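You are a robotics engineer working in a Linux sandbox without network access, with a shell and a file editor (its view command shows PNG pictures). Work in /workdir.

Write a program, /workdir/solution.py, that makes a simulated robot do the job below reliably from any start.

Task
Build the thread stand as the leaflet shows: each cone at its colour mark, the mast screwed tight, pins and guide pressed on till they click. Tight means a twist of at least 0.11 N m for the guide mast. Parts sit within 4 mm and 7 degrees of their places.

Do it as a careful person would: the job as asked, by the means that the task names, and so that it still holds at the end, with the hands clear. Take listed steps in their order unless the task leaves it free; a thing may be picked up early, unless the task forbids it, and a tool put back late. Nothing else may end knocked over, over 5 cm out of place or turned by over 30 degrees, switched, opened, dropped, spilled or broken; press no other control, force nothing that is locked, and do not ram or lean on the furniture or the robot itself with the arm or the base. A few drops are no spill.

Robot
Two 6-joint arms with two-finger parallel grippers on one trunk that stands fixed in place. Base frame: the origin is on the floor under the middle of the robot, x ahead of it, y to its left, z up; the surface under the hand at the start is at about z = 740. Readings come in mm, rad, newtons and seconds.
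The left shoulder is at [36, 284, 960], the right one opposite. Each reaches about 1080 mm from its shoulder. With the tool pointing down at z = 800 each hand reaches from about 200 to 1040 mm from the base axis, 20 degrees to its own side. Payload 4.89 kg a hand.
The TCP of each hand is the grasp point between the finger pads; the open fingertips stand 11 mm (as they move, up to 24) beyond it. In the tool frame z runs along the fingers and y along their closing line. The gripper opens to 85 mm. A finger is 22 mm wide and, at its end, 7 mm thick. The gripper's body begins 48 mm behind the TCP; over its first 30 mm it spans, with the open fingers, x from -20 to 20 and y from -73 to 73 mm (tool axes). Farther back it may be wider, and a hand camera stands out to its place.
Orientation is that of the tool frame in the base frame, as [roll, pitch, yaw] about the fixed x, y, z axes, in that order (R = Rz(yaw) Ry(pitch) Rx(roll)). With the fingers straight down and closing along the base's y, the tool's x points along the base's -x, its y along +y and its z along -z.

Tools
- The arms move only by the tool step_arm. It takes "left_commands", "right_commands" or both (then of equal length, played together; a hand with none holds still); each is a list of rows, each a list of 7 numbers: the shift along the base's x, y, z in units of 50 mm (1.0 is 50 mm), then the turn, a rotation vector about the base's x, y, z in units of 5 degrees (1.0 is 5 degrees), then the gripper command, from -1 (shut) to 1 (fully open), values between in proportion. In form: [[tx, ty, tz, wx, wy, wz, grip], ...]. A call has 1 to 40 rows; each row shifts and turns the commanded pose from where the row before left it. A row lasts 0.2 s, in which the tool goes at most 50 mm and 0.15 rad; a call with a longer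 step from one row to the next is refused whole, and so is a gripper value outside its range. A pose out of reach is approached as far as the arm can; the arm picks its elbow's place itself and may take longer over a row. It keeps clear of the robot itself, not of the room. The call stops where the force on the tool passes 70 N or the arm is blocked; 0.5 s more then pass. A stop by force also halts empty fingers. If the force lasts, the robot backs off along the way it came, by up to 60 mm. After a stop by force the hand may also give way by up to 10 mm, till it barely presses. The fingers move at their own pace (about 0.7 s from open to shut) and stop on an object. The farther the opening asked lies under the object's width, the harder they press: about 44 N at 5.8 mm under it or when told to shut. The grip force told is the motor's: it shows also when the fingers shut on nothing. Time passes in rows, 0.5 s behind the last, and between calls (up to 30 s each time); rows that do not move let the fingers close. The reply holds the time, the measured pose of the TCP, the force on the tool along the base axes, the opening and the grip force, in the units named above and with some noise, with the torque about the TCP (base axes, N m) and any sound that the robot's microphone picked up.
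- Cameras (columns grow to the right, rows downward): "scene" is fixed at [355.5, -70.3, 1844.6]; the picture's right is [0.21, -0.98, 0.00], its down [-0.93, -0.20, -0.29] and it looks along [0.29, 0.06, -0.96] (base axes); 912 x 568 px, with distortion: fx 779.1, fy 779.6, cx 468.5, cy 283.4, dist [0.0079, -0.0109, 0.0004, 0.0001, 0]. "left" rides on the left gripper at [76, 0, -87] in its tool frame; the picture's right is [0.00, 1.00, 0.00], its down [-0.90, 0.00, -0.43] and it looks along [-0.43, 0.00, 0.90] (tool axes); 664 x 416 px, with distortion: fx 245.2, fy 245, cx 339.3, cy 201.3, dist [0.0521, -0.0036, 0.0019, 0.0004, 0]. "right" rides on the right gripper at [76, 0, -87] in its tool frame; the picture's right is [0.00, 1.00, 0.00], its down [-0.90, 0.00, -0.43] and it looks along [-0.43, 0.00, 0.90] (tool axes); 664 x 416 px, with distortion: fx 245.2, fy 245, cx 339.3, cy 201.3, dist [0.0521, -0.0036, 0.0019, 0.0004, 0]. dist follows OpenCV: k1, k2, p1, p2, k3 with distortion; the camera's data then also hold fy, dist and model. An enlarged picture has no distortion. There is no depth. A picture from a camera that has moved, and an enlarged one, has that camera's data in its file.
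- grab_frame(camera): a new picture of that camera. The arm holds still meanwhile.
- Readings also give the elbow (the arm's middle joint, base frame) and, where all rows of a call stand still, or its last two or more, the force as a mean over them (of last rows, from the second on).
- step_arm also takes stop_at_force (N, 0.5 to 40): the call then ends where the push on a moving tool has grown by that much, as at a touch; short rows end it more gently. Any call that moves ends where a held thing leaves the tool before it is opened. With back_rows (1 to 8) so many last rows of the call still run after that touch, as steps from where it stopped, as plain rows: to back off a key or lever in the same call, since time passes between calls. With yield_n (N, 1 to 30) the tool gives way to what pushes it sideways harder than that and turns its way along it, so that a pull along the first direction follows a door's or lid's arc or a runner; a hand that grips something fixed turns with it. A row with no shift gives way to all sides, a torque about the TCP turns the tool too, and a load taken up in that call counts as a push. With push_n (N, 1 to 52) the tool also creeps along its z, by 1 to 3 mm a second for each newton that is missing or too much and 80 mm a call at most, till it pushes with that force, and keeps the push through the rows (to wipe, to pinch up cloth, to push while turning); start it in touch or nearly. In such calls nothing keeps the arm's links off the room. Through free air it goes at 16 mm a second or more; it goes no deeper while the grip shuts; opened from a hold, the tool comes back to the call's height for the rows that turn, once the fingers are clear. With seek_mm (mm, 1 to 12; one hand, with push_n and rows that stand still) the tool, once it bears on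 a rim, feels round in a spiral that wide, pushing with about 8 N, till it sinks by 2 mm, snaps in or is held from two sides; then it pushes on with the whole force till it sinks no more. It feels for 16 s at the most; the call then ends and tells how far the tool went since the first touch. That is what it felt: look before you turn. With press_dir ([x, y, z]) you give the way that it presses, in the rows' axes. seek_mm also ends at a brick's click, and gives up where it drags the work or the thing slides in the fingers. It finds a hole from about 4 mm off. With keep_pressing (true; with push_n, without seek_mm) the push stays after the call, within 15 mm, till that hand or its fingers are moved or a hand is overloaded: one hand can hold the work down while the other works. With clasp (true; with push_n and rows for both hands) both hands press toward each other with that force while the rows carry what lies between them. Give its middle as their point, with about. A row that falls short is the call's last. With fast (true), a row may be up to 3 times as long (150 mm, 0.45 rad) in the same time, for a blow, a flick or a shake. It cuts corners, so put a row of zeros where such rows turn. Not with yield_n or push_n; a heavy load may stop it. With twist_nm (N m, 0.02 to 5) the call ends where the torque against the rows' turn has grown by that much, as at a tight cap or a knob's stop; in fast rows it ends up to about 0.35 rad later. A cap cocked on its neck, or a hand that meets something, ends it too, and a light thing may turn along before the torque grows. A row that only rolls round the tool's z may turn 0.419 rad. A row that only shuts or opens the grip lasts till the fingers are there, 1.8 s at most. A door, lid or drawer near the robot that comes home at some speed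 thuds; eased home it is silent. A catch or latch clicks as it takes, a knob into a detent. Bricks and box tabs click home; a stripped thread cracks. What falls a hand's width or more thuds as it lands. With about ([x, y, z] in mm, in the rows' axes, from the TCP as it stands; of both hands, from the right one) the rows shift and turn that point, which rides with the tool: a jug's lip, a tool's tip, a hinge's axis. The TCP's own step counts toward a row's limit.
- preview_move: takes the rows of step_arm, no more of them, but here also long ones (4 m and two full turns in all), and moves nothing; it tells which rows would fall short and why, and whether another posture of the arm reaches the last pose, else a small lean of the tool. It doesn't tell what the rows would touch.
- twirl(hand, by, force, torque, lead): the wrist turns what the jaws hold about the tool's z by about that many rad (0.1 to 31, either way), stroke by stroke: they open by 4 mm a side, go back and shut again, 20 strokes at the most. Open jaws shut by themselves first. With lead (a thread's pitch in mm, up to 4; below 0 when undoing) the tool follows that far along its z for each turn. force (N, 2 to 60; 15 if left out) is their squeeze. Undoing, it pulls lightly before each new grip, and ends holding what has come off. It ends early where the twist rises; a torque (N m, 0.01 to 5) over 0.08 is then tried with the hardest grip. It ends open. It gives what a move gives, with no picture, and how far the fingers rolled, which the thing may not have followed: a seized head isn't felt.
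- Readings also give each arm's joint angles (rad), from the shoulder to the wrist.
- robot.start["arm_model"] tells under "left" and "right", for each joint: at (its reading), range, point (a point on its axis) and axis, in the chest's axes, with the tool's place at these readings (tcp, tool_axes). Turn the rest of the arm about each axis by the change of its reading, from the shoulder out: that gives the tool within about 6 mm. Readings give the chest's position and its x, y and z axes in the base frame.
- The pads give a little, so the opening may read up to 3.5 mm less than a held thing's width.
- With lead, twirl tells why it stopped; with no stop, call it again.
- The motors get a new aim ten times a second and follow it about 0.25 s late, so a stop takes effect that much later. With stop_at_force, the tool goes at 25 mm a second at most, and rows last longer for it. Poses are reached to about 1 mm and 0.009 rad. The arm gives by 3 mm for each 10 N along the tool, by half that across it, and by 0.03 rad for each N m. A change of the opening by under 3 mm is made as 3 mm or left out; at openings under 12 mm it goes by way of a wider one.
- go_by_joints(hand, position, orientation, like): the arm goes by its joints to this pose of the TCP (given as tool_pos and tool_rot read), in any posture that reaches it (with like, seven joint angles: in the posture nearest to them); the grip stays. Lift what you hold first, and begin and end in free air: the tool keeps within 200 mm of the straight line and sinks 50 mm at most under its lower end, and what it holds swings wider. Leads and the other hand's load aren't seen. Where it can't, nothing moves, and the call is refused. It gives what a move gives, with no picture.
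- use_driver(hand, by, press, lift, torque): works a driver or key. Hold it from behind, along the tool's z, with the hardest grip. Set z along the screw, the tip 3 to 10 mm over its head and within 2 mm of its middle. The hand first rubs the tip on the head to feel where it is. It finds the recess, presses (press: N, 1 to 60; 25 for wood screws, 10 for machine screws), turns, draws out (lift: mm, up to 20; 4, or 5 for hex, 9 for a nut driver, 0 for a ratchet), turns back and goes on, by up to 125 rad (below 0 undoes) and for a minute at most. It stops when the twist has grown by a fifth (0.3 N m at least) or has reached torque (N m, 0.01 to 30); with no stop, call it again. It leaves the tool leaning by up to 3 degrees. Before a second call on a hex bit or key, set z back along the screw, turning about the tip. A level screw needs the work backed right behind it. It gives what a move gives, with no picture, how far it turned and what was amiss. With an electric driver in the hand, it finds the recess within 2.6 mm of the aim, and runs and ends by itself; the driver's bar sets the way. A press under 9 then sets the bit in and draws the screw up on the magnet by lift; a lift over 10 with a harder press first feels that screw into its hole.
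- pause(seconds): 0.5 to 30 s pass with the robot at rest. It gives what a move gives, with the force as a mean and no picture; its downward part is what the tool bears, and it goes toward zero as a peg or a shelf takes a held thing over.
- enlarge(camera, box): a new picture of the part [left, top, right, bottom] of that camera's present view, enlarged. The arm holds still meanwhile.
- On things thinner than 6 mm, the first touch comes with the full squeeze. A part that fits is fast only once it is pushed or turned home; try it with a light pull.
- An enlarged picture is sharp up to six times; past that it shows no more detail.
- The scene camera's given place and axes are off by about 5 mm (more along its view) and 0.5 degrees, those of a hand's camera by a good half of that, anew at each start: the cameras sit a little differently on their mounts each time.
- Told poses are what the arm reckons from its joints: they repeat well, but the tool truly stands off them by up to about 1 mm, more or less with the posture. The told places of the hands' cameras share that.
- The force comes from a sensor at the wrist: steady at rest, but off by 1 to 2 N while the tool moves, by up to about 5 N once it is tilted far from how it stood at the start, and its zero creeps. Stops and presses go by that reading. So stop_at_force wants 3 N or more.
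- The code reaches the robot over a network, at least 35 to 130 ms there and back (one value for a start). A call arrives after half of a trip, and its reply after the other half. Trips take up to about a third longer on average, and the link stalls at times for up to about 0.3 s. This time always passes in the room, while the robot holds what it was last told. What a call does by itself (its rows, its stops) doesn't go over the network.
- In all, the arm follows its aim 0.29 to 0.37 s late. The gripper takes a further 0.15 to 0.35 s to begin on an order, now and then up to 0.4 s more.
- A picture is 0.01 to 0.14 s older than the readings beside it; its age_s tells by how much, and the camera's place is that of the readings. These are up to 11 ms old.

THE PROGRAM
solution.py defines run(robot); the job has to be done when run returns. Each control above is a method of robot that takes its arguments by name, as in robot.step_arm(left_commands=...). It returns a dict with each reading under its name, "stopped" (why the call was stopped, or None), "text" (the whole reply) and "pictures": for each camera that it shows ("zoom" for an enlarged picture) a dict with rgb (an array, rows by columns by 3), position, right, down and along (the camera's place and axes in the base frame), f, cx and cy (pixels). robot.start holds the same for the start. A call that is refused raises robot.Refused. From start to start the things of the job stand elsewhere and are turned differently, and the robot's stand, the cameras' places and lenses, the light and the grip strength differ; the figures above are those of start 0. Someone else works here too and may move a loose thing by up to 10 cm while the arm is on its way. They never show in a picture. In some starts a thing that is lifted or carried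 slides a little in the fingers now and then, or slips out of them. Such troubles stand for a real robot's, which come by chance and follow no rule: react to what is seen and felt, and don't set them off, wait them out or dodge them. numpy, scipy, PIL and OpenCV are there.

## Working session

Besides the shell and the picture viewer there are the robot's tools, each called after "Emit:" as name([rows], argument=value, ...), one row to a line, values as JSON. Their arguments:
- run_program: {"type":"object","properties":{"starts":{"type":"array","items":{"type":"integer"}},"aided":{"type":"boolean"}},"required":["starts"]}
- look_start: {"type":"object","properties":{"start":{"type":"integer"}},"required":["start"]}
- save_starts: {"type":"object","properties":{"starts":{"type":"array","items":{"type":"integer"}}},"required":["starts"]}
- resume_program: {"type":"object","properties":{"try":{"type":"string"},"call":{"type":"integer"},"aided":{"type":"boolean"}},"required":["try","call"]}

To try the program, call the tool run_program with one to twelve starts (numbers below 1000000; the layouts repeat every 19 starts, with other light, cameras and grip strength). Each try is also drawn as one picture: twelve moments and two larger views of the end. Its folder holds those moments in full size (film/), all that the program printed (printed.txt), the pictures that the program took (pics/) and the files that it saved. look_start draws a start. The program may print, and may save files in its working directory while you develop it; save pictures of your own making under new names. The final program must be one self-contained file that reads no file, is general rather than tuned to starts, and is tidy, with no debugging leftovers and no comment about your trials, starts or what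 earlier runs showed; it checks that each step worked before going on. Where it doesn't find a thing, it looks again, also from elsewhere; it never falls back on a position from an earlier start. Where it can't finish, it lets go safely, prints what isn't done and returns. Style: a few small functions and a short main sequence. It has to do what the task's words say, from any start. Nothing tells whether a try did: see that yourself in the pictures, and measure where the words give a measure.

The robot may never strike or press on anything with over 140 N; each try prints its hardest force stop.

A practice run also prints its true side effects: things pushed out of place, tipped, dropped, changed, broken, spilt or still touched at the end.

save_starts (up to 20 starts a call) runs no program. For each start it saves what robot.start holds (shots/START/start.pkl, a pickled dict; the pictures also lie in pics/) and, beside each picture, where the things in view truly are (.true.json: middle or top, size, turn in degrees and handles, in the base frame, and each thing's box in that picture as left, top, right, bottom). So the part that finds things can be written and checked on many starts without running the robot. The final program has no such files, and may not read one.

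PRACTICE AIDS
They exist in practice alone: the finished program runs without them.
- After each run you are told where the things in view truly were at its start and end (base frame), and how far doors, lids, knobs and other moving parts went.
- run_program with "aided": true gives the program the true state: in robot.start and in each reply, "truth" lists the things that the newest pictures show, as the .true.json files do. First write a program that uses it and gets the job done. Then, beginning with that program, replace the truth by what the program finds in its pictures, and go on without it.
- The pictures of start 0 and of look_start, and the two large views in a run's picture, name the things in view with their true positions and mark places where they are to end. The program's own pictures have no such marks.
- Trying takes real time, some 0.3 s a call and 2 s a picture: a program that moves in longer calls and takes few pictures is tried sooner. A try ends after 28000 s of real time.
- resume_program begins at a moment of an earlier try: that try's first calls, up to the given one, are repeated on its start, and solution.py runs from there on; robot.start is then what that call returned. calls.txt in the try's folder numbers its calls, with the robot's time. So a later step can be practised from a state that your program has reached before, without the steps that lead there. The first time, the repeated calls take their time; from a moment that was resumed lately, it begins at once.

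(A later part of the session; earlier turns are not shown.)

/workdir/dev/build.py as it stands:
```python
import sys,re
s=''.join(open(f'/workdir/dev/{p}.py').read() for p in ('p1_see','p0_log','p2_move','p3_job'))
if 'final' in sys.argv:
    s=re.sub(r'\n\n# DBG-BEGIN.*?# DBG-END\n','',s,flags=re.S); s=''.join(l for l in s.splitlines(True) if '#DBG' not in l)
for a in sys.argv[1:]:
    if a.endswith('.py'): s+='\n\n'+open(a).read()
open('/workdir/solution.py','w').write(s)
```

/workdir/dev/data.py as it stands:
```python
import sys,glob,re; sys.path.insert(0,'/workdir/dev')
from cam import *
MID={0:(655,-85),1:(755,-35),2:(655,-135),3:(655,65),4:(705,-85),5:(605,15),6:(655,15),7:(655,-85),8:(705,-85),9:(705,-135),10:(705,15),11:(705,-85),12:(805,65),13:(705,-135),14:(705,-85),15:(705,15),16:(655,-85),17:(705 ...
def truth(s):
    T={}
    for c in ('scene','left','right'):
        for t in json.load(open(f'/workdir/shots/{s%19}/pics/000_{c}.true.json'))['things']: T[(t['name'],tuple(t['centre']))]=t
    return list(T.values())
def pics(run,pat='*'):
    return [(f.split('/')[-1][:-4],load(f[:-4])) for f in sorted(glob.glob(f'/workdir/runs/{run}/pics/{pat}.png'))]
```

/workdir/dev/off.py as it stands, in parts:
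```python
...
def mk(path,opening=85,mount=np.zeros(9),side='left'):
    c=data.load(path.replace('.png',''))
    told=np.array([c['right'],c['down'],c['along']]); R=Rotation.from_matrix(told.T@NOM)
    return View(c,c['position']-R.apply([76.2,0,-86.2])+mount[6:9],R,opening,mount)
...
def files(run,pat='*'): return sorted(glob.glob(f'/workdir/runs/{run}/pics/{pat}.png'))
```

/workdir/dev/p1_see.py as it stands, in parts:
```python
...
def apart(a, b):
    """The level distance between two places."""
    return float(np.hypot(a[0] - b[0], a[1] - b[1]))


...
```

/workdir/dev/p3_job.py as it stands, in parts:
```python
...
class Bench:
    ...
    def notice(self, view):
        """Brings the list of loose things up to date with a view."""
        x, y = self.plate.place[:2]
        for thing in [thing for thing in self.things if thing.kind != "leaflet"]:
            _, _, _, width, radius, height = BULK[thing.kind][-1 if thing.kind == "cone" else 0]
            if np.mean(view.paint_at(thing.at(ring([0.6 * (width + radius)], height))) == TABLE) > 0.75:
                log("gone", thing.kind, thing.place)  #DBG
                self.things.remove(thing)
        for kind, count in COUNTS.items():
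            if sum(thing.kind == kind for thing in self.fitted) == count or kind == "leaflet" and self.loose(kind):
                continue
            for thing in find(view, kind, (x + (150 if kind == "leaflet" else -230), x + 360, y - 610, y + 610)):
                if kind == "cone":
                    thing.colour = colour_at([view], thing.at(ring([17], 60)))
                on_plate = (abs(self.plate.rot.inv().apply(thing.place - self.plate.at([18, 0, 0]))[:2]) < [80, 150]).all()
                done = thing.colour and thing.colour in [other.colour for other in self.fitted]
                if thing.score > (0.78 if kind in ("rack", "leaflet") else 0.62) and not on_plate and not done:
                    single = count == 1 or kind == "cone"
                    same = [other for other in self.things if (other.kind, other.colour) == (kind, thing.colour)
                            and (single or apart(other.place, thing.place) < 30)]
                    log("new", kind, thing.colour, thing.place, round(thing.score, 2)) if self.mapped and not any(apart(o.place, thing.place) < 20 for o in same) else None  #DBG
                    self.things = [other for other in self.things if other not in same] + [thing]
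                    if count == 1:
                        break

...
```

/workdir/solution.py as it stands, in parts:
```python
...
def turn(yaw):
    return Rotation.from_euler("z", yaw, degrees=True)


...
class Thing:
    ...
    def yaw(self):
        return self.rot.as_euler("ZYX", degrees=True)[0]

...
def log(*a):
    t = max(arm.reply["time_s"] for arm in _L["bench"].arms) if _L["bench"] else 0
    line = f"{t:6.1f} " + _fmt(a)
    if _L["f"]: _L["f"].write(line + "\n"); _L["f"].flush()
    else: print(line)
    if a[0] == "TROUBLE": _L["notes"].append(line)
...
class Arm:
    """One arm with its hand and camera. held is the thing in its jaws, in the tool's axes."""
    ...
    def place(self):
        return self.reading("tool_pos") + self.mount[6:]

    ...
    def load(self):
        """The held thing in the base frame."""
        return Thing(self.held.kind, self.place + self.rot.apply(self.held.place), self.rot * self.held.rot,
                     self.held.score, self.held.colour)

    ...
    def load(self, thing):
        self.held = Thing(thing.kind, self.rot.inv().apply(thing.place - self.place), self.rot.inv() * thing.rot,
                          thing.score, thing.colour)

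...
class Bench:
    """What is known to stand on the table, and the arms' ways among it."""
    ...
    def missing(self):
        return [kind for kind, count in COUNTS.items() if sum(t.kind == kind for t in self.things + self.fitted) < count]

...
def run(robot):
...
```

```bash
cd /workdir/dev && cat > lay.py <<'EOF'
from off import *
import importlib.util
sys.path.insert(0,'/workdir'); import solution as S
C=pickle.load(open('C.pkl','rb')); out={}
class R: start=pickle.load(open('/workdir/shots/0/start.pkl','rb'))
for s in (0,1,2,3,4,5,6,7,8,9,10,12):
    b=S.Bench(R); b.plate=S.Thing('plate',np.array([*data.MID[s],740.]))
    for side in ('left','right'):
        for f in files(f'006_start{s}','*'+side)[:9]: b.notice(mk(f,mount=C[s,side]))
    print(s,b.missing(),len(b.things)); out[s]=[(t.kind,t.place,t.yaw,t.colour) for t in b.things]
pickle.dump(out,open('lay.pkl','wb'))
EOF
cat > mock.py <<'EOF'
import sys,pickle,numpy as np,copy,time; sys.path.insert(0,'/workdir'); sys.path.insert(0,'/workdir/dev')
import solution as S, data
from scipy.spatial.transform import Rotation as Rot
LAY=pickle.load(open('/workdir/dev/lay.pkl','rb'))
class Robot:
    class Refused(Exception): pass
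    def __init__(s,n):
        s.start=pickle.load(open(f'/workdir/shots/{n}/start.pkl','rb')); s.r={k:v for k,v in s.start.items() if k!='pictures'}; s.r['stopped']=None; s.yaw={'left':0,'right':0}; s.calls=0
    def step_arm(s,**k):
        s.calls+=1
        for h,sg in (('left',1),('right',-1)):
            rows=k.get(h+'_commands')
            if not rows: continue
            assert len(rows)<=40
            p=np.array(s.r[h+'_tool_pos']); R=Rot.from_euler('xyz',s.r[h+'_tool_rot'])
            for r in rows:
                r=np.array(r); assert np.linalg.norm(r[:3])<=1 and np.linalg.norm(r[3:6])*5<=8.59 and abs(r[6])<=1,r
                p=p+r[:3]*50; R=Rot.from_rotvec(r[3:6]*5,degrees=True)*R; s.yaw[h]+=r[5]*5
                s.r['time_s']+=max(.2,np.linalg.norm(r[:3])*2*('stop_at_force' in k))
            s.r['time_s']+=.6
            s.r={**s.r,h+'_tool_pos':p,h+'_tool_rot':R.as_euler('xyz'),h+'_joint angles':[0]*6+[np.radians(s.yaw[h])*sg],'stopped':None}
        return s.r
    def twirl(s,**k): return {**s.r,'stopped':'twist'}
def go(n):
    def notice(b,v):
        if not getattr(b,'once',0): b.once=1; b.things=[S.Thing(k,p,S.turn(y),1,c) for k,p,y,c in LAY[n]]
    S.Bench.notice=notice; S.Arm.look=lambda s:1; S.Arm.zoom=lambda s,*a:1
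    S.find=lambda *a:[S.Thing('plate',np.array([*data.MID[n],740.]))]
    S.fit=lambda v,t,*a:S.Thing(t.kind,t.place.copy(),t.rot,1.,t.colour); S.check_hold=lambda a:None; S.is_fast=lambda a:True
    def cal(v,p): S.log('calibviews',len(v)); return np.zeros(9),0
    S.calibrate=cal; S.colour_at=lambda v,P:['yellow','red','blue'][int(round(1-(P[0][1]-data.MID[n][1])/95))]
    r=Robot(n); t=time.process_time(); S.run(r); L=open('log.txt').read().split('\n')
    print(n,'sim',round(r.r['time_s']),'calls',r.calls,'cpu',round(time.process_time()-t),[l.split()[-1] for l in L if 'calibv' in l],' '.join(f"{l.split()[2][:3]}{l.split()[3][0].upper()}{l.split('[')[1].split()[4].split('.')[0]}:{l.split()[-1]}" for l in L if ' grasp' in l))
    print('   ',[l[7:] for l in L if ' way' in l and int(l.split()[-1])<6 or ' mast ' in l and 'grasp' not in l and 'CONF' not in l])
for n in map(int,sys.argv[1:]): go(n)
EOF
python3 lay.py && python3 mock.py 0 12
```

```text
0 [] 15
   0.0 gone guide [921.0 301.4 740.0]
1 ['rack'] 14
2 [] 15
   0.0 gone guide [770.0 478.6 740.0]
3 [] 15
4 [] 15
5 [] 15
6 [] 15
7 [] 15
8 [] 15
9 [] 15
10 ['holder'] 14
12 [] 15

0 sim 405 calls 233 cpu 3 ['4', '4'] pinL0:39 pinL0:38 pinL16:32 disL0:40 disL0:39 disL0:39 padL0:40 padL0:40 padL0:40 holR0:37 holR0:40 holR0:40 masL0:37 conR0:36 conR0:39 conR0:38 guiR0:40
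    ['mast left [0.00 0.00 0.00] [0.00 0.00 0.00] 1.0']

12 sim 410 calls 232 cpu 2 ['4', '4'] pinL8:37 pinL0:38 pinL24:32 disL0:39 disL0:39 disL0:39 padL0:40 padL0:40 padL0:40 holL0:40 holR24:31 holR8:34 masL8:35 conL32:31 conR16:32 conR8:37 guiR32:31
    ['mast left [0.00 0.00 0.00] [0.00 0.00 0.00] 1.0']
```

```bash
cd /workdir/dev && python3 - <<'EOF'
s=open('p3_job.py').read()
s=s.replace('''                    single = count == 1 or kind == "cone"
''','').replace('''and (single or apart(other.place, thing.place) < 30)]''','''and apart(other.place, thing.place) < (130 if count == 1 or thing.colour else 30)]''').replace('(0.78 if kind in ("rack", "leaflet") else 0.62)','(0.75 if count == 1 else 0.62)')
open('p3_job.py','w').write(s)
EOF
python3 build.py; python3 lay.py | tr '\n' ';'; python3 mock.py 2 3 4 5 6 7 8 9
```

```text
0 [] 15;   0.0 gone guide [921.0 301.4 740.0];1 [] 15;2 [] 15;   0.0 gone guide [770.0 478.6 740.0];3 [] 15;4 [] 15;5 [] 15;6 [] 15;7 [] 15;8 [] 15;9 [] 15;10 ['holder'] 14;12 [] 15;
2 sim 410 calls 233 cpu 2 ['4', '4'] pinL0:39 pinL0:39 pinL16:33 disL0:40 disL0:39 disL0:39 padL0:40 padL0:40 padL0:40 holL0:40 holR0:36 holR8:37 masL0:37 conR0:38 conR0:39 conR0:38 guiR0:35
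    ['mast right [0.00 0.00 0.00] [0.00 0.00 0.00] 1.0']

3 sim 406 calls 232 cpu 2 ['4', '4'] pinL0:39 pinL0:38 pinL16:33 disL0:40 disL0:39 disL0:39 padL0:40 padL0:40 padL0:40 holL8:36 holR8:33 holR16:34 masL0:37 conR0:36 conR0:39 conR0:38 guiR0:36
    ['mast left [0.00 0.00 0.00] [0.00 0.00 0.00] 1.0']

4 sim 411 calls 233 cpu 2 ['4', '4'] pinL0:39 pinL0:38 pinL16:33 disL0:40 disL0:39 disL0:39 padL0:40 padL0:40 padL0:39 holL0:40 holL0:40 holR0:37 masL0:37 conR0:37 conR0:39 conR0:38 guiR0:33
    ['mast left [0.00 0.00 0.00] [0.00 0.00 0.00] 1.0']

5 sim 413 calls 233 cpu 2 ['4', '4'] pinL0:39 pinL0:38 pinL24:33 disL0:40 disL0:39 disL0:39 padL0:40 padL0:40 padL0:40 holR0:37 holR0:38 holR0:40 masL0:37 conR0:37 conR24:32 conR0:39 guiR0:35
    ['mast left [0.00 0.00 0.00] [0.00 0.00 0.00] 1.0', 'way [-69.54  7.97 108.04  0.00  0.00  0.00] [632.16 22.28 970.46 15.00 24.00  0.00] 3']

6 sim 408 calls 233 cpu 2 ['4', '4'] pinL0:39 pinL0:38 pinL24:33 disL0:40 disL0:39 disL0:39 padL0:40 padL0:40 padL0:40 holL8:38 holL8:38 holR0:36 masL0:37 conR0:37 conR8:37 conR0:39 guiR0:40
    ['mast left [0.00 0.00 0.00] [0.00 0.00 0.00] 1.0']

7 sim 405 calls 233 cpu 2 ['4', '4'] pinL0:39 pinL0:38 pinL24:32 disL0:39 disL0:39 disL0:39 padL0:40 padL0:40 padL0:39 holR0:35 holR0:40 holR0:40 masL0:37 conR0:37 conR0:39 conR0:38 guiR0:39
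    ['mast left [0.00 0.00 0.00] [0.00 0.00 0.00] 1.0']

8 sim 415 calls 235 cpu 2 ['4', '4'] pinL0:39 pinL0:38 pinL16:32 disR0:36 disL0:37 disL0:39 padL0:38 padL0:40 padL0:39 holR0:37 holR0:39 holR0:40 masL0:36 conR0:37 conR0:39 conR0:38 guiR0:40
    ['mast left [0.00 0.00 0.00] [0.00 0.00 0.00] 1.0']

9 sim 407 calls 233 cpu 2 ['4', '4'] pinL0:39 pinL0:38 pinL16:33 disL8:38 disL0:39 disL16:36 padL0:40 padL0:40 padL16:36 holL0:40 holR0:37 holR0:39 masL8:35 conR0:40 conR0:39 conR0:38 guiR0:35
    ['mast right [0.00 0.00 0.00] [0.00 0.00 0.00] 1.0']
```

Emit:
run_program(starts=[0,12,3], aided=true)

```text
start 0: the program ran to its end; ended at 454 s after 321 calls; force stops 0; side effects: none; picture: runs/008_start0/film.png
truly, at the start (base frame, mm): spool dish middle [577.0, 143.0, 745.0], turned -148.0 degrees; felt pad middle [806.0, -91.0, 744.0], turned 76.0 degrees; cone holder middle [634.0, -332.0, 760.0], turned -92.0 degrees; yellow thread cone middle [730.0, -286.0, 795.0], turned -30.0 degrees; spool dish middle [519.0, 32.0, 745.0], turned -31.0 degrees; felt pad middle [560.0, 271.0, 744.0], turned -52.0 degrees; cone holder middle [776.0, -545.0, 760.0], turned -90.0 degrees; red thread cone middle [744.0, -380.0, 795.0], turned -16.0 degrees; spool dish middle [856.0, 284.0, 745.0], turned -34.0 degrees; felt pad middle [729.0, 307.0, 744.0], turned -164.0 degrees; cone holder middle [881.0, -425.0, 760.0], turned 4.0 degrees; blue thread cone middle [822.0, -240.0, 795.0], turned 87.0 degrees; spool pin middle [810.0, 182.0, 798.0], turned -89.0 degrees; spool pin middle [811.0, 134.0, 798.0], turned -89.0 degrees; spool pin middle [812.0, 86.0, 798.0], turned -89.0 degrees; guide mast middle [813.0, 32.0, 841.0], turned -89.0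 degrees
truly, at the end (base frame, mm): spool dish middle [577.0, 143.0, 745.0], turned -148.0 degrees; felt pad middle [806.0, -91.0, 744.0], turned 76.0 degrees; cone holder middle [634.0, -332.0, 760.0], turned -92.0 degrees; yellow thread cone middle [730.0, -286.0, 795.0], turned -30.0 degrees; spool dish middle [519.0, 32.0, 745.0], turned -31.0 degrees; felt pad middle [560.0, 271.0, 744.0], turned -52.0 degrees; cone holder middle [776.0, -545.0, 760.0], turned -90.0 degrees; red thread cone middle [744.0, -380.0, 795.0], turned -16.0 degrees; spool dish middle [857.0, 286.0, 745.0], turned -37.0 degrees; felt pad middle [729.0, 307.0, 744.0], turned -164.0 degrees; cone holder middle [881.0, -425.0, 760.0], turned 4.0 degrees; blue thread cone middle [822.0, -240.0, 795.0], turned 87.0 degrees; spool pin middle [789.0, 268.0, 798.0], turned -102.0 degrees; spool pin middle [784.0, 219.0, 798.0], turned -98.0 degrees; spool pin middle [774.0, 175.0, 799.0], turned -101.0 degrees; guide mast middle [771.0, 118.0, 841.0], turned -114.0 degrees
Stopped: no  pin is to be found. Not done: pin, pin, pin, dish, dish, dish, pad, pad, pad, holder, holder, holder, mast, cone, cone, cone, guide
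 121.5 TROUBLE the pin is not between the jaws
 216.3 TROUBLE the pin is not between the jaws
 449.3 TROUBLE no pin is to be found

start 12: the program ran to its end; ended at 763 s after 490 calls; force stops 0; side effects: none; picture: runs/008_start12/film.png
truly, at the start (base frame, mm): spool dish middle [662.0, 38.0, 745.0], turned 96.0 degrees; felt pad middle [643.0, 127.0, 744.0], turned -90.0 degrees; cone holder middle [648.0, -89.0, 760.0], turned -21.0 degrees; yellow thread cone middle [843.0, -239.0, 795.0], turned 16.0 degrees; spool dish middle [681.0, 342.0, 745.0], turned -117.0 degrees; felt pad middle [699.0, 247.0, 744.0], turned -32.0 degrees; cone holder middle [1045.0, -254.0, 760.0], turned -121.0 degrees; red thread cone middle [841.0, -383.0, 795.0], turned 168.0 degrees; spool dish middle [825.0, 523.0, 745.0], turned 77.0 degrees; felt pad middle [779.0, 338.0, 744.0], turned 92.0 degrees; cone holder middle [929.0, -383.0, 760.0], turned -58.0 degrees; blue thread cone middle [947.0, -150.0, 795.0], turned -29.0 degrees; spool pin middle [938.0, 442.0, 798.0], turned -81.0 degrees; spool pin middle [946.0, 394.0, 798.0], turned -81.0 degrees; spool pin middle [953.0, 347.0, 798.0], turned -81.0 degrees; guide mast middle [961.0, 294.0, 841.0], turned -81.0 degrees
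truly, at the end (base frame, mm): spool dish middle [662.0, 38.0, 745.0], turned 96.0 degrees; felt pad middle [643.0, 127.0, 744.0], turned -90.0 degrees; cone holder middle [648.0, -89.0, 760.0], turned -21.0 degrees; yellow thread cone middle [843.0, -239.0, 795.0], turned 16.0 degrees; spool dish middle [681.0, 342.0, 745.0], turned -117.0 degrees; felt pad middle [699.0, 247.0, 744.0], turned -32.0 degrees; cone holder middle [1045.0, -254.0, 760.0], turned -121.0 degrees; red thread cone middle [841.0, -383.0, 795.0], turned 168.0 degrees; spool dish middle [825.0, 523.0, 745.0], turned 77.0 degrees; felt pad middle [779.0, 338.0, 744.0], turned 92.0 degrees; cone holder middle [929.0, -383.0, 760.0], turned -58.0 degrees; blue thread cone middle [947.0, -150.0, 795.0], turned -29.0 degrees; spool pin middle [913.0, 502.0, 798.0], turned -86.0 degrees; spool pin middle [916.0, 454.0, 798.0], turned -85.0 degrees; spool pin middle [919.0, 406.0, 798.0], turned -82.0 degrees; guide mast middle [930.0, 343.0, 842.0], turned -100.0 degrees
Stopped: no  pin is to be found. Not done: pin, pin, pin, dish, dish, dish, pad, pad, pad, holder, holder, holder, mast, cone, cone, cone, guide
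 275.6 TROUBLE no pin is to be found
 517.3 TROUBLE no pin is to be found
 759.0 TROUBLE no pin is to be found

start 3: the program ran to its end; ended at 481 s after 320 calls; force stops 0; side effects: none; picture: runs/008_start3/film.png
truly, at the start (base frame, mm): spool dish middle [804.0, 70.0, 745.0], turned -84.0 degrees; felt pad middle [503.0, 28.0, 744.0], turned 100.0 degrees; cone holder middle [652.0, -434.0, 760.0], turned -105.0 degrees; yellow thread cone middle [829.0, -159.0, 795.0], turned -104.0 degrees; spool dish middle [749.0, 543.0, 745.0], turned -80.0 degrees; felt pad middle [585.0, 436.0, 744.0], turned -177.0 degrees; cone holder middle [829.0, -65.0, 760.0], turned -125.0 degrees; red thread cone middle [832.0, -245.0, 795.0], turned -15.0 degrees; spool dish middle [506.0, 262.0, 745.0], turned 113.0 degrees; felt pad middle [648.0, 302.0, 744.0], turned -93.0 degrees; cone holder middle [786.0, -394.0, 760.0], turned 176.0 degrees; blue thread cone middle [733.0, -169.0, 795.0], turned 179.0 degrees; spool pin middle [736.0, 406.0, 798.0], turned -91.0 degrees; spool pin middle [736.0, 358.0, 798.0], turned -91.0 degrees; spool pin middle [735.0, 310.0, 798.0], turned -91.0 degrees; guide mast middle [734.0, 256.0, 841.0], turned -91.0 degrees
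truly, at the end (base frame, mm): spool dish middle [804.0, 70.0, 745.0], turned -84.0 degrees; felt pad middle [503.0, 28.0, 744.0], turned 100.0 degrees; cone holder middle [652.0, -434.0, 760.0], turned -105.0 degrees; yellow thread cone middle [829.0, -159.0, 795.0], turned -104.0 degrees; spool dish middle [749.0, 543.0, 745.0], turned -80.0 degrees; felt pad middle [585.0, 436.0, 744.0], turned -177.0 degrees; cone holder middle [829.0, -65.0, 760.0], turned -125.0 degrees; red thread cone middle [832.0, -245.0, 795.0], turned -15.0 degrees; spool dish middle [506.0, 262.0, 745.0], turned 113.0 degrees; felt pad middle [648.0, 302.0, 744.0], turned -93.0 degrees; cone holder middle [786.0, -394.0, 760.0], turned 176.0 degrees; blue thread cone middle [733.0, -169.0, 795.0], turned 179.0 degrees; spool pin middle [727.0, 402.0, 798.0], turned -90.0 degrees; spool pin middle [729.0, 354.0, 798.0], turned -92.0 degrees; spool pin middle [732.0, 306.0, 798.0], turned -88.0 degrees; guide mast middle [734.0, 252.0, 841.0], turned -87.0 degrees
Stopped: the pin is not between the jaws. Not done: pin, pin, pin, dish, dish, dish, pad, pad, pad, holder, holder, holder, mast, cone, cone, cone, guide
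 277.1 TROUBLE the pin is not between the jaws
 439.7 TROUBLE the pin is not between the jaws
 474.9 TROUBLE the pin is not between the jaws
```

```bash
cd /workdir; ls runs/008_start0 runs/008_start0/pics | head -80; cat runs/008_start0/log.txt | head -120
```

```text
runs/008_start0:
calls.txt
film
film.png
log.txt
pics
printed.txt
solution.py

runs/008_start0/pics:
000_left.json
000_left.png
000_right.json
000_right.png
000_scene.json
000_scene.png
003_left.json
003_left.png
007_left.json
007_left.png
009_left.json
009_left.png
012_left.json
012_left.png
014_left.json
014_left.png
017_left.json
017_left.png
021_right.json
021_right.png
023_right.json
023_right.png
025_right.json
025_right.png
028_right.json
028_right.png
030_right.json
030_right.png
033_right.json
033_right.png
035_right.json
035_right.png
039_left.json
039_left.png
042_left.json
042_left.png
044_left.json
044_left.png
047_left.json
047_left.png
049_left.json
049_left.png
050_zoom.json
050_zoom.png
053_left.json
053_left.png
055_left.json
055_left.png
058_left.json
058_left.png
060_left.json
060_left.png
063_left.json
063_left.png
067_right.json
067_right.png
069_right.json
069_right.png
071_right.json
071_right.png
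074_right.json
074_right.png
075_zoom.json
075_zoom.png
079_left.json
079_left.png
081_left.json
081_left.png
083_left.json
083_left.png
  25.3 survey [] [('d', 856, 281), ('r', 811, 102), ('l', 889, -136), ('d', 518, 30), ('d', 576, 138), ('p', 559, 264), ('p', 726, 298), ('g', 534, -317), ('h', 636, -329), ('p', 810, -90), ('h', 778, -543), ('h', 885, -422), ('cb', 826, -238), ('cy', 735, -282), ('cr', 744, -372)]
  36.7 calib 20 [-0.1 -1.2 -0.7 -0.3 -0.0 0.5 -2.0 -2.0 1.0 0.3] [0.06, 0.15]
  55.1 calib 20 [2.0 1.5 -2.9 0.0 -0.1 0.4 -0.7 -0.6 -0.3 0.1] [0.06, 0.22]
  55.1 marks ['yellow', 'red', 'blue'] [653.2 -85.2 740.0]
  55.1 == ('pin', 0)
  55.1 grasp pin left [812.3 27.3 821.0 -60.0  0.0  0.0] 39
  60.0   truth pin [4.0 65.1 -0.8] tilt 1 yaw -86.0
  60.0 seen [805.8 27.6 746.0] [-6.5 0.3 0.0] 0.03
  64.9 new rack [779.5 192.8 740.0] 0.92
  82.5 survey [] [('l', 889, -136), ('r', 780, 192), ('d', 857, 283), ('d', 517, 32), ('d', 575, 142), ('p', 557, 269), ('p', 722, 303), ('h', 630, -329), ('g', 528, -320), ('p', 802, -93), ('h', 774, -546), ('h', 880, -425), ('cb', 819, -239), ('cr', 738, -377), ('cy', 728, -288)]
  82.5 grasp pin right [767.2 118.9 821.0 60.0  0.0  0.0] 38
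  86.7   truth pin [6.0 55.5 0.2] tilt 6 yaw -101.0
  86.7 seen [768.6 120.0 746.0] [1.4 1.1 0.0] 0.16
 113.9 survey [] [('l', 889, -136), ('r', 779, 192), ('d', 859, 281), ('d', 516, 31), ('d', 573, 142), ('p', 557, 268), ('p', 722, 303), ('h', 631, -332), ('g', 528, -320), ('p', 802, -92), ('h', 774, -548), ('h', 880, -425), ('cb', 819, -239), ('cr', 738, -377), ('cy', 727, -287)]
 113.9 grasp pin right [770.5 117.9 821.0 60.0  0.0  0.0] 38
 118.9   truth pin [2.7 56.5 0.2] tilt 6 yaw -101.0
 118.9 seen [773.8 128.5 746.0] [3.2 10.6 0.0] 0.32
 121.5   truth pin [-0.7 45.7 0.2] tilt 6 yaw -101.0
 121.5 low [0.3 0.3 68.5 -0.2 0.1 -0.3] [-0.2 2.3 0.0] 0.24
 121.5 TROUBLE the pin is not between the jaws
 150.1 survey [] [('l', 889, -136), ('d', 855, 285), ('r', 778, 192), ('d', 516, 30), ('d', 573, 141), ('p', 557, 268), ('p', 722, 303), ('h', 630, -329), ('g', 528, -321), ('p', 802, -93), ('h', 773, -546), ('h', 880, -425), ('cb', 819, -239), ('cr', 738, -377), ('cy', 727, -285)]
 150.1 == ('pin', 0)
 150.1 grasp pin right [765.7 118.9 821.0 60.0  0.0  0.0] 38
 155.2   truth pin [7.5 55.5 0.2] tilt 6 yaw -101.0
 155.2 seen [767.1 118.8 746.0] [1.3 -0.1 0.0] 0.19
 179.7 survey [] [('l', 889, -136), ('r', 780, 192), ('d', 860, 280), ('d', 516, 30), ('d', 573, 142), ('p', 557, 268), ('p', 723, 304), ('h', 631, -330), ('g', 528, -320), ('p', 801, -92), ('h', 775, -546), ('h', 879, -423), ('cb', 819, -239), ('cr', 738, -375), ('cy', 727, -285)]
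 179.7 grasp pin right [768.5 118.7 821.0 60.0  0.0  0.0] 38
 184.7   truth pin [4.8 55.7 0.2] tilt 6 yaw -101.0
 184.7 seen [765.8 116.6 746.0] [-2.7 -2.1 0.0] 0.2
 209.6 survey [] [('l', 889, -136), ('r', 778, 192), ('d', 858, 282), ('d', 516, 30), ('d', 573, 141), ('p', 557, 268), ('p', 721, 302), ('h', 630, -329), ('g', 528, -320), ('p', 801, -93), ('h', 773, -546), ('h', 880, -425), ('cb', 819, -239), ('cr', 738, -377), ('cy', 727, -284)]
 209.6 grasp pin right [765.7 118.9 821.0 60.0  0.0  0.0] 38
 213.8   truth pin [7.5 55.5 0.2] tilt 6 yaw -101.0
 213.8 seen [773.3 126.9 746.0] [7.6 8.0 0.0] 0.31
 216.3   truth pin [-0.3 47.3 0.2] tilt 6 yaw -101.0
 216.3 low [0.8 0.5 68.7 -0.2 0.5 -0.4] [2.1 2.2 0.0] 0.23
 216.3 TROUBLE the pin is not between the jaws
 244.0 survey [] [('l', 889, -136), ('r', 780, 192), ('d', 859, 279), ('d', 517, 31), ('d', 574, 142), ('p', 557, 269), ('p', 722, 304), ('h', 631, -332), ('g', 528, -320), ('p', 801, -93), ('h', 775, -546), ('h', 879, -425), ('cb', 818, -240), ('cr', 738, -375), ('cy', 729, -288)]
 244.0 == ('pin', 0)
 244.0 grasp pin right [767.2 118.9 821.0 60.0  0.0  0.0] 38
 248.3   truth pin [6.0 55.5 0.2] tilt 6 yaw -101.0
 248.3 seen [767.9 120.5 746.0] [0.7 1.6 0.0] 0.18
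 272.1 survey [] [('l', 889, -136), ('r', 780, 192), ('d', 860, 281), ('d', 516, 31), ('d', 574, 141), ('p', 557, 268), ('p', 723, 303), ('g', 528, -320), ('h', 630, -329), ('p', 801, -92), ('h', 773, -546), ('h', 880, -423), ('cb', 819, -239), ('cy', 729, -288), ('cr', 738, -377)]
 272.1 grasp pin right [767.2 118.9 821.0 60.0  0.0  0.0] 38
 276.5   truth pin [6.0 55.5 0.2] tilt 6 yaw -101.0
 276.5 seen [767.5 119.3 746.0] [0.2 0.4 0.0] 0.18
 302.3 survey [] [('l', 889, -136), ('r', 778, 192), ('d', 858, 280), ('d', 516, 31), ('d', 574, 141), ('p', 557, 268), ('p', 722, 303), ('h', 630, -329), ('g', 528, -320), ('p', 802, -92), ('h', 774, -546), ('h', 879, -424), ('cb', 819, -239), ('cy', 729, -287), ('cr', 738, -377)]
 302.3 grasp pin right [765.7 118.9 821.0 60.0  0.0  0.0] 38
 307.3   truth pin [7.5 55.5 0.2] tilt 6 yaw -101.0
 307.3 seen [764.4 116.6 746.0] [-1.3 -2.3 0.0] 0.2
 333.3 survey [] [('l', 889, -136), ('r', 778, 192), ('d', 860, 281), ('d', 516, 32), ('d', 574, 142), ('p', 557, 268), ('p', 723, 304), ('h', 630, -329), ('g', 528, -320), ('p', 802, -92), ('h', 773, -546), ('h', 882, -425), ('cb', 818, -240), ('cr', 736, -375), ('cy', 729, -287)]
 333.3 grasp pin right [765.7 118.9 821.0 60.0  0.0  0.0] 38
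 337.4   truth pin [7.5 55.5 0.2] tilt 6 yaw -101.0
 337.4 seen [767.1 118.7 746.0] [1.4 -0.2 0.0] 0.17
 350.8 gone pad [726.9 306.1 740.0]
 361.7 survey ['pad'] [('l', 889, -136), ('p', 557, 270), ('r', 780, 192), ('d', 856, 286), ('p', 803, -92), ('cb', 823, -240), ('d', 516, 30), ('d', 573, 141), ('g', 528, -320), ('h', 879, -423), ('h', 774, -548), ('h', 631, -332), ('cy', 725, -285), ('cr', 738, -380)]
 361.7 grasp pin right [771.9 118.2 821.0 60.0  0.0  0.0] 39
 366.0   truth pin [1.4 56.2 0.2] tilt 6 yaw -101.0
 366.0 seen [768.3 122.0 746.0] [-3.6 3.8 0.0] 0.19
 374.3 new pad [726.2 305.9 740.0] 0.96
 379.2 gone pad [726.2 306.8 740.0]
 390.1 survey ['pad'] [('l', 889, -136), ('p', 558, 269), ('r', 780, 192), ('d', 855, 285), ('p', 804, -93), ('cb', 821, -240), ('d', 516, 31), ('d', 572, 142), ('g', 528, -321), ('h', 879, -425), ('h', 774, -545), ('h', 633, -332), ('cy', 724, -282), ('cr', 738, -377)]
 390.1 grasp pin right [771.9 118.2 821.0 60.0  0.0  0.0] 39
 394.3   truth pin [1.4 56.2 0.2] tilt 6 yaw -101.0
 394.3 seen [772.5 127.6 746.0] [0.6 9.3 0.0] 0.28
 400.9 new pad [725.4 306.8 740.0] 0.99
 419.3 survey [] [('l', 889, -136), ('d', 574, 143), ('p', 557, 271), ('d', 855, 286), ('p', 727, 306), ('r', 784, 192), ('d', 522, 27), ('g', 529, -319), ('h', 633, -329), ('p', 802, -93), ('cb', 825, -233), ('cy', 727, -285), ('h', 775, -545), ('h', 882, -425), ('cr', 735, -380)]
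 419.3 grasp pin right [776.9 118.2 821.0 -75.0  0.0  0.0] 38
 424.1   truth pin [-3.6 56.2 0.2] tilt 6 yaw -101.0
 424.1 seen [770.3 110.6 746.0] [-6.6 -7.6 0.0] 0.16
 449.3 survey [] [('l', 889, -136), ('d', 574, 142), ('p', 558, 270), ('d', 855, 284), ('p', 727, 306), ('r', 783, 192), ('d', 522, 28), ('g', 529, -319), ('h', 632, -331), ('p', 800, -95), ('cb', 823, -234), ('cy', 726, -286), ('h', 773, -546), ('h', 879, -422), ('cr', 735, -380)]
 449.3 TROUBLE no pin is to be found
 453.5 END cpu 57
```

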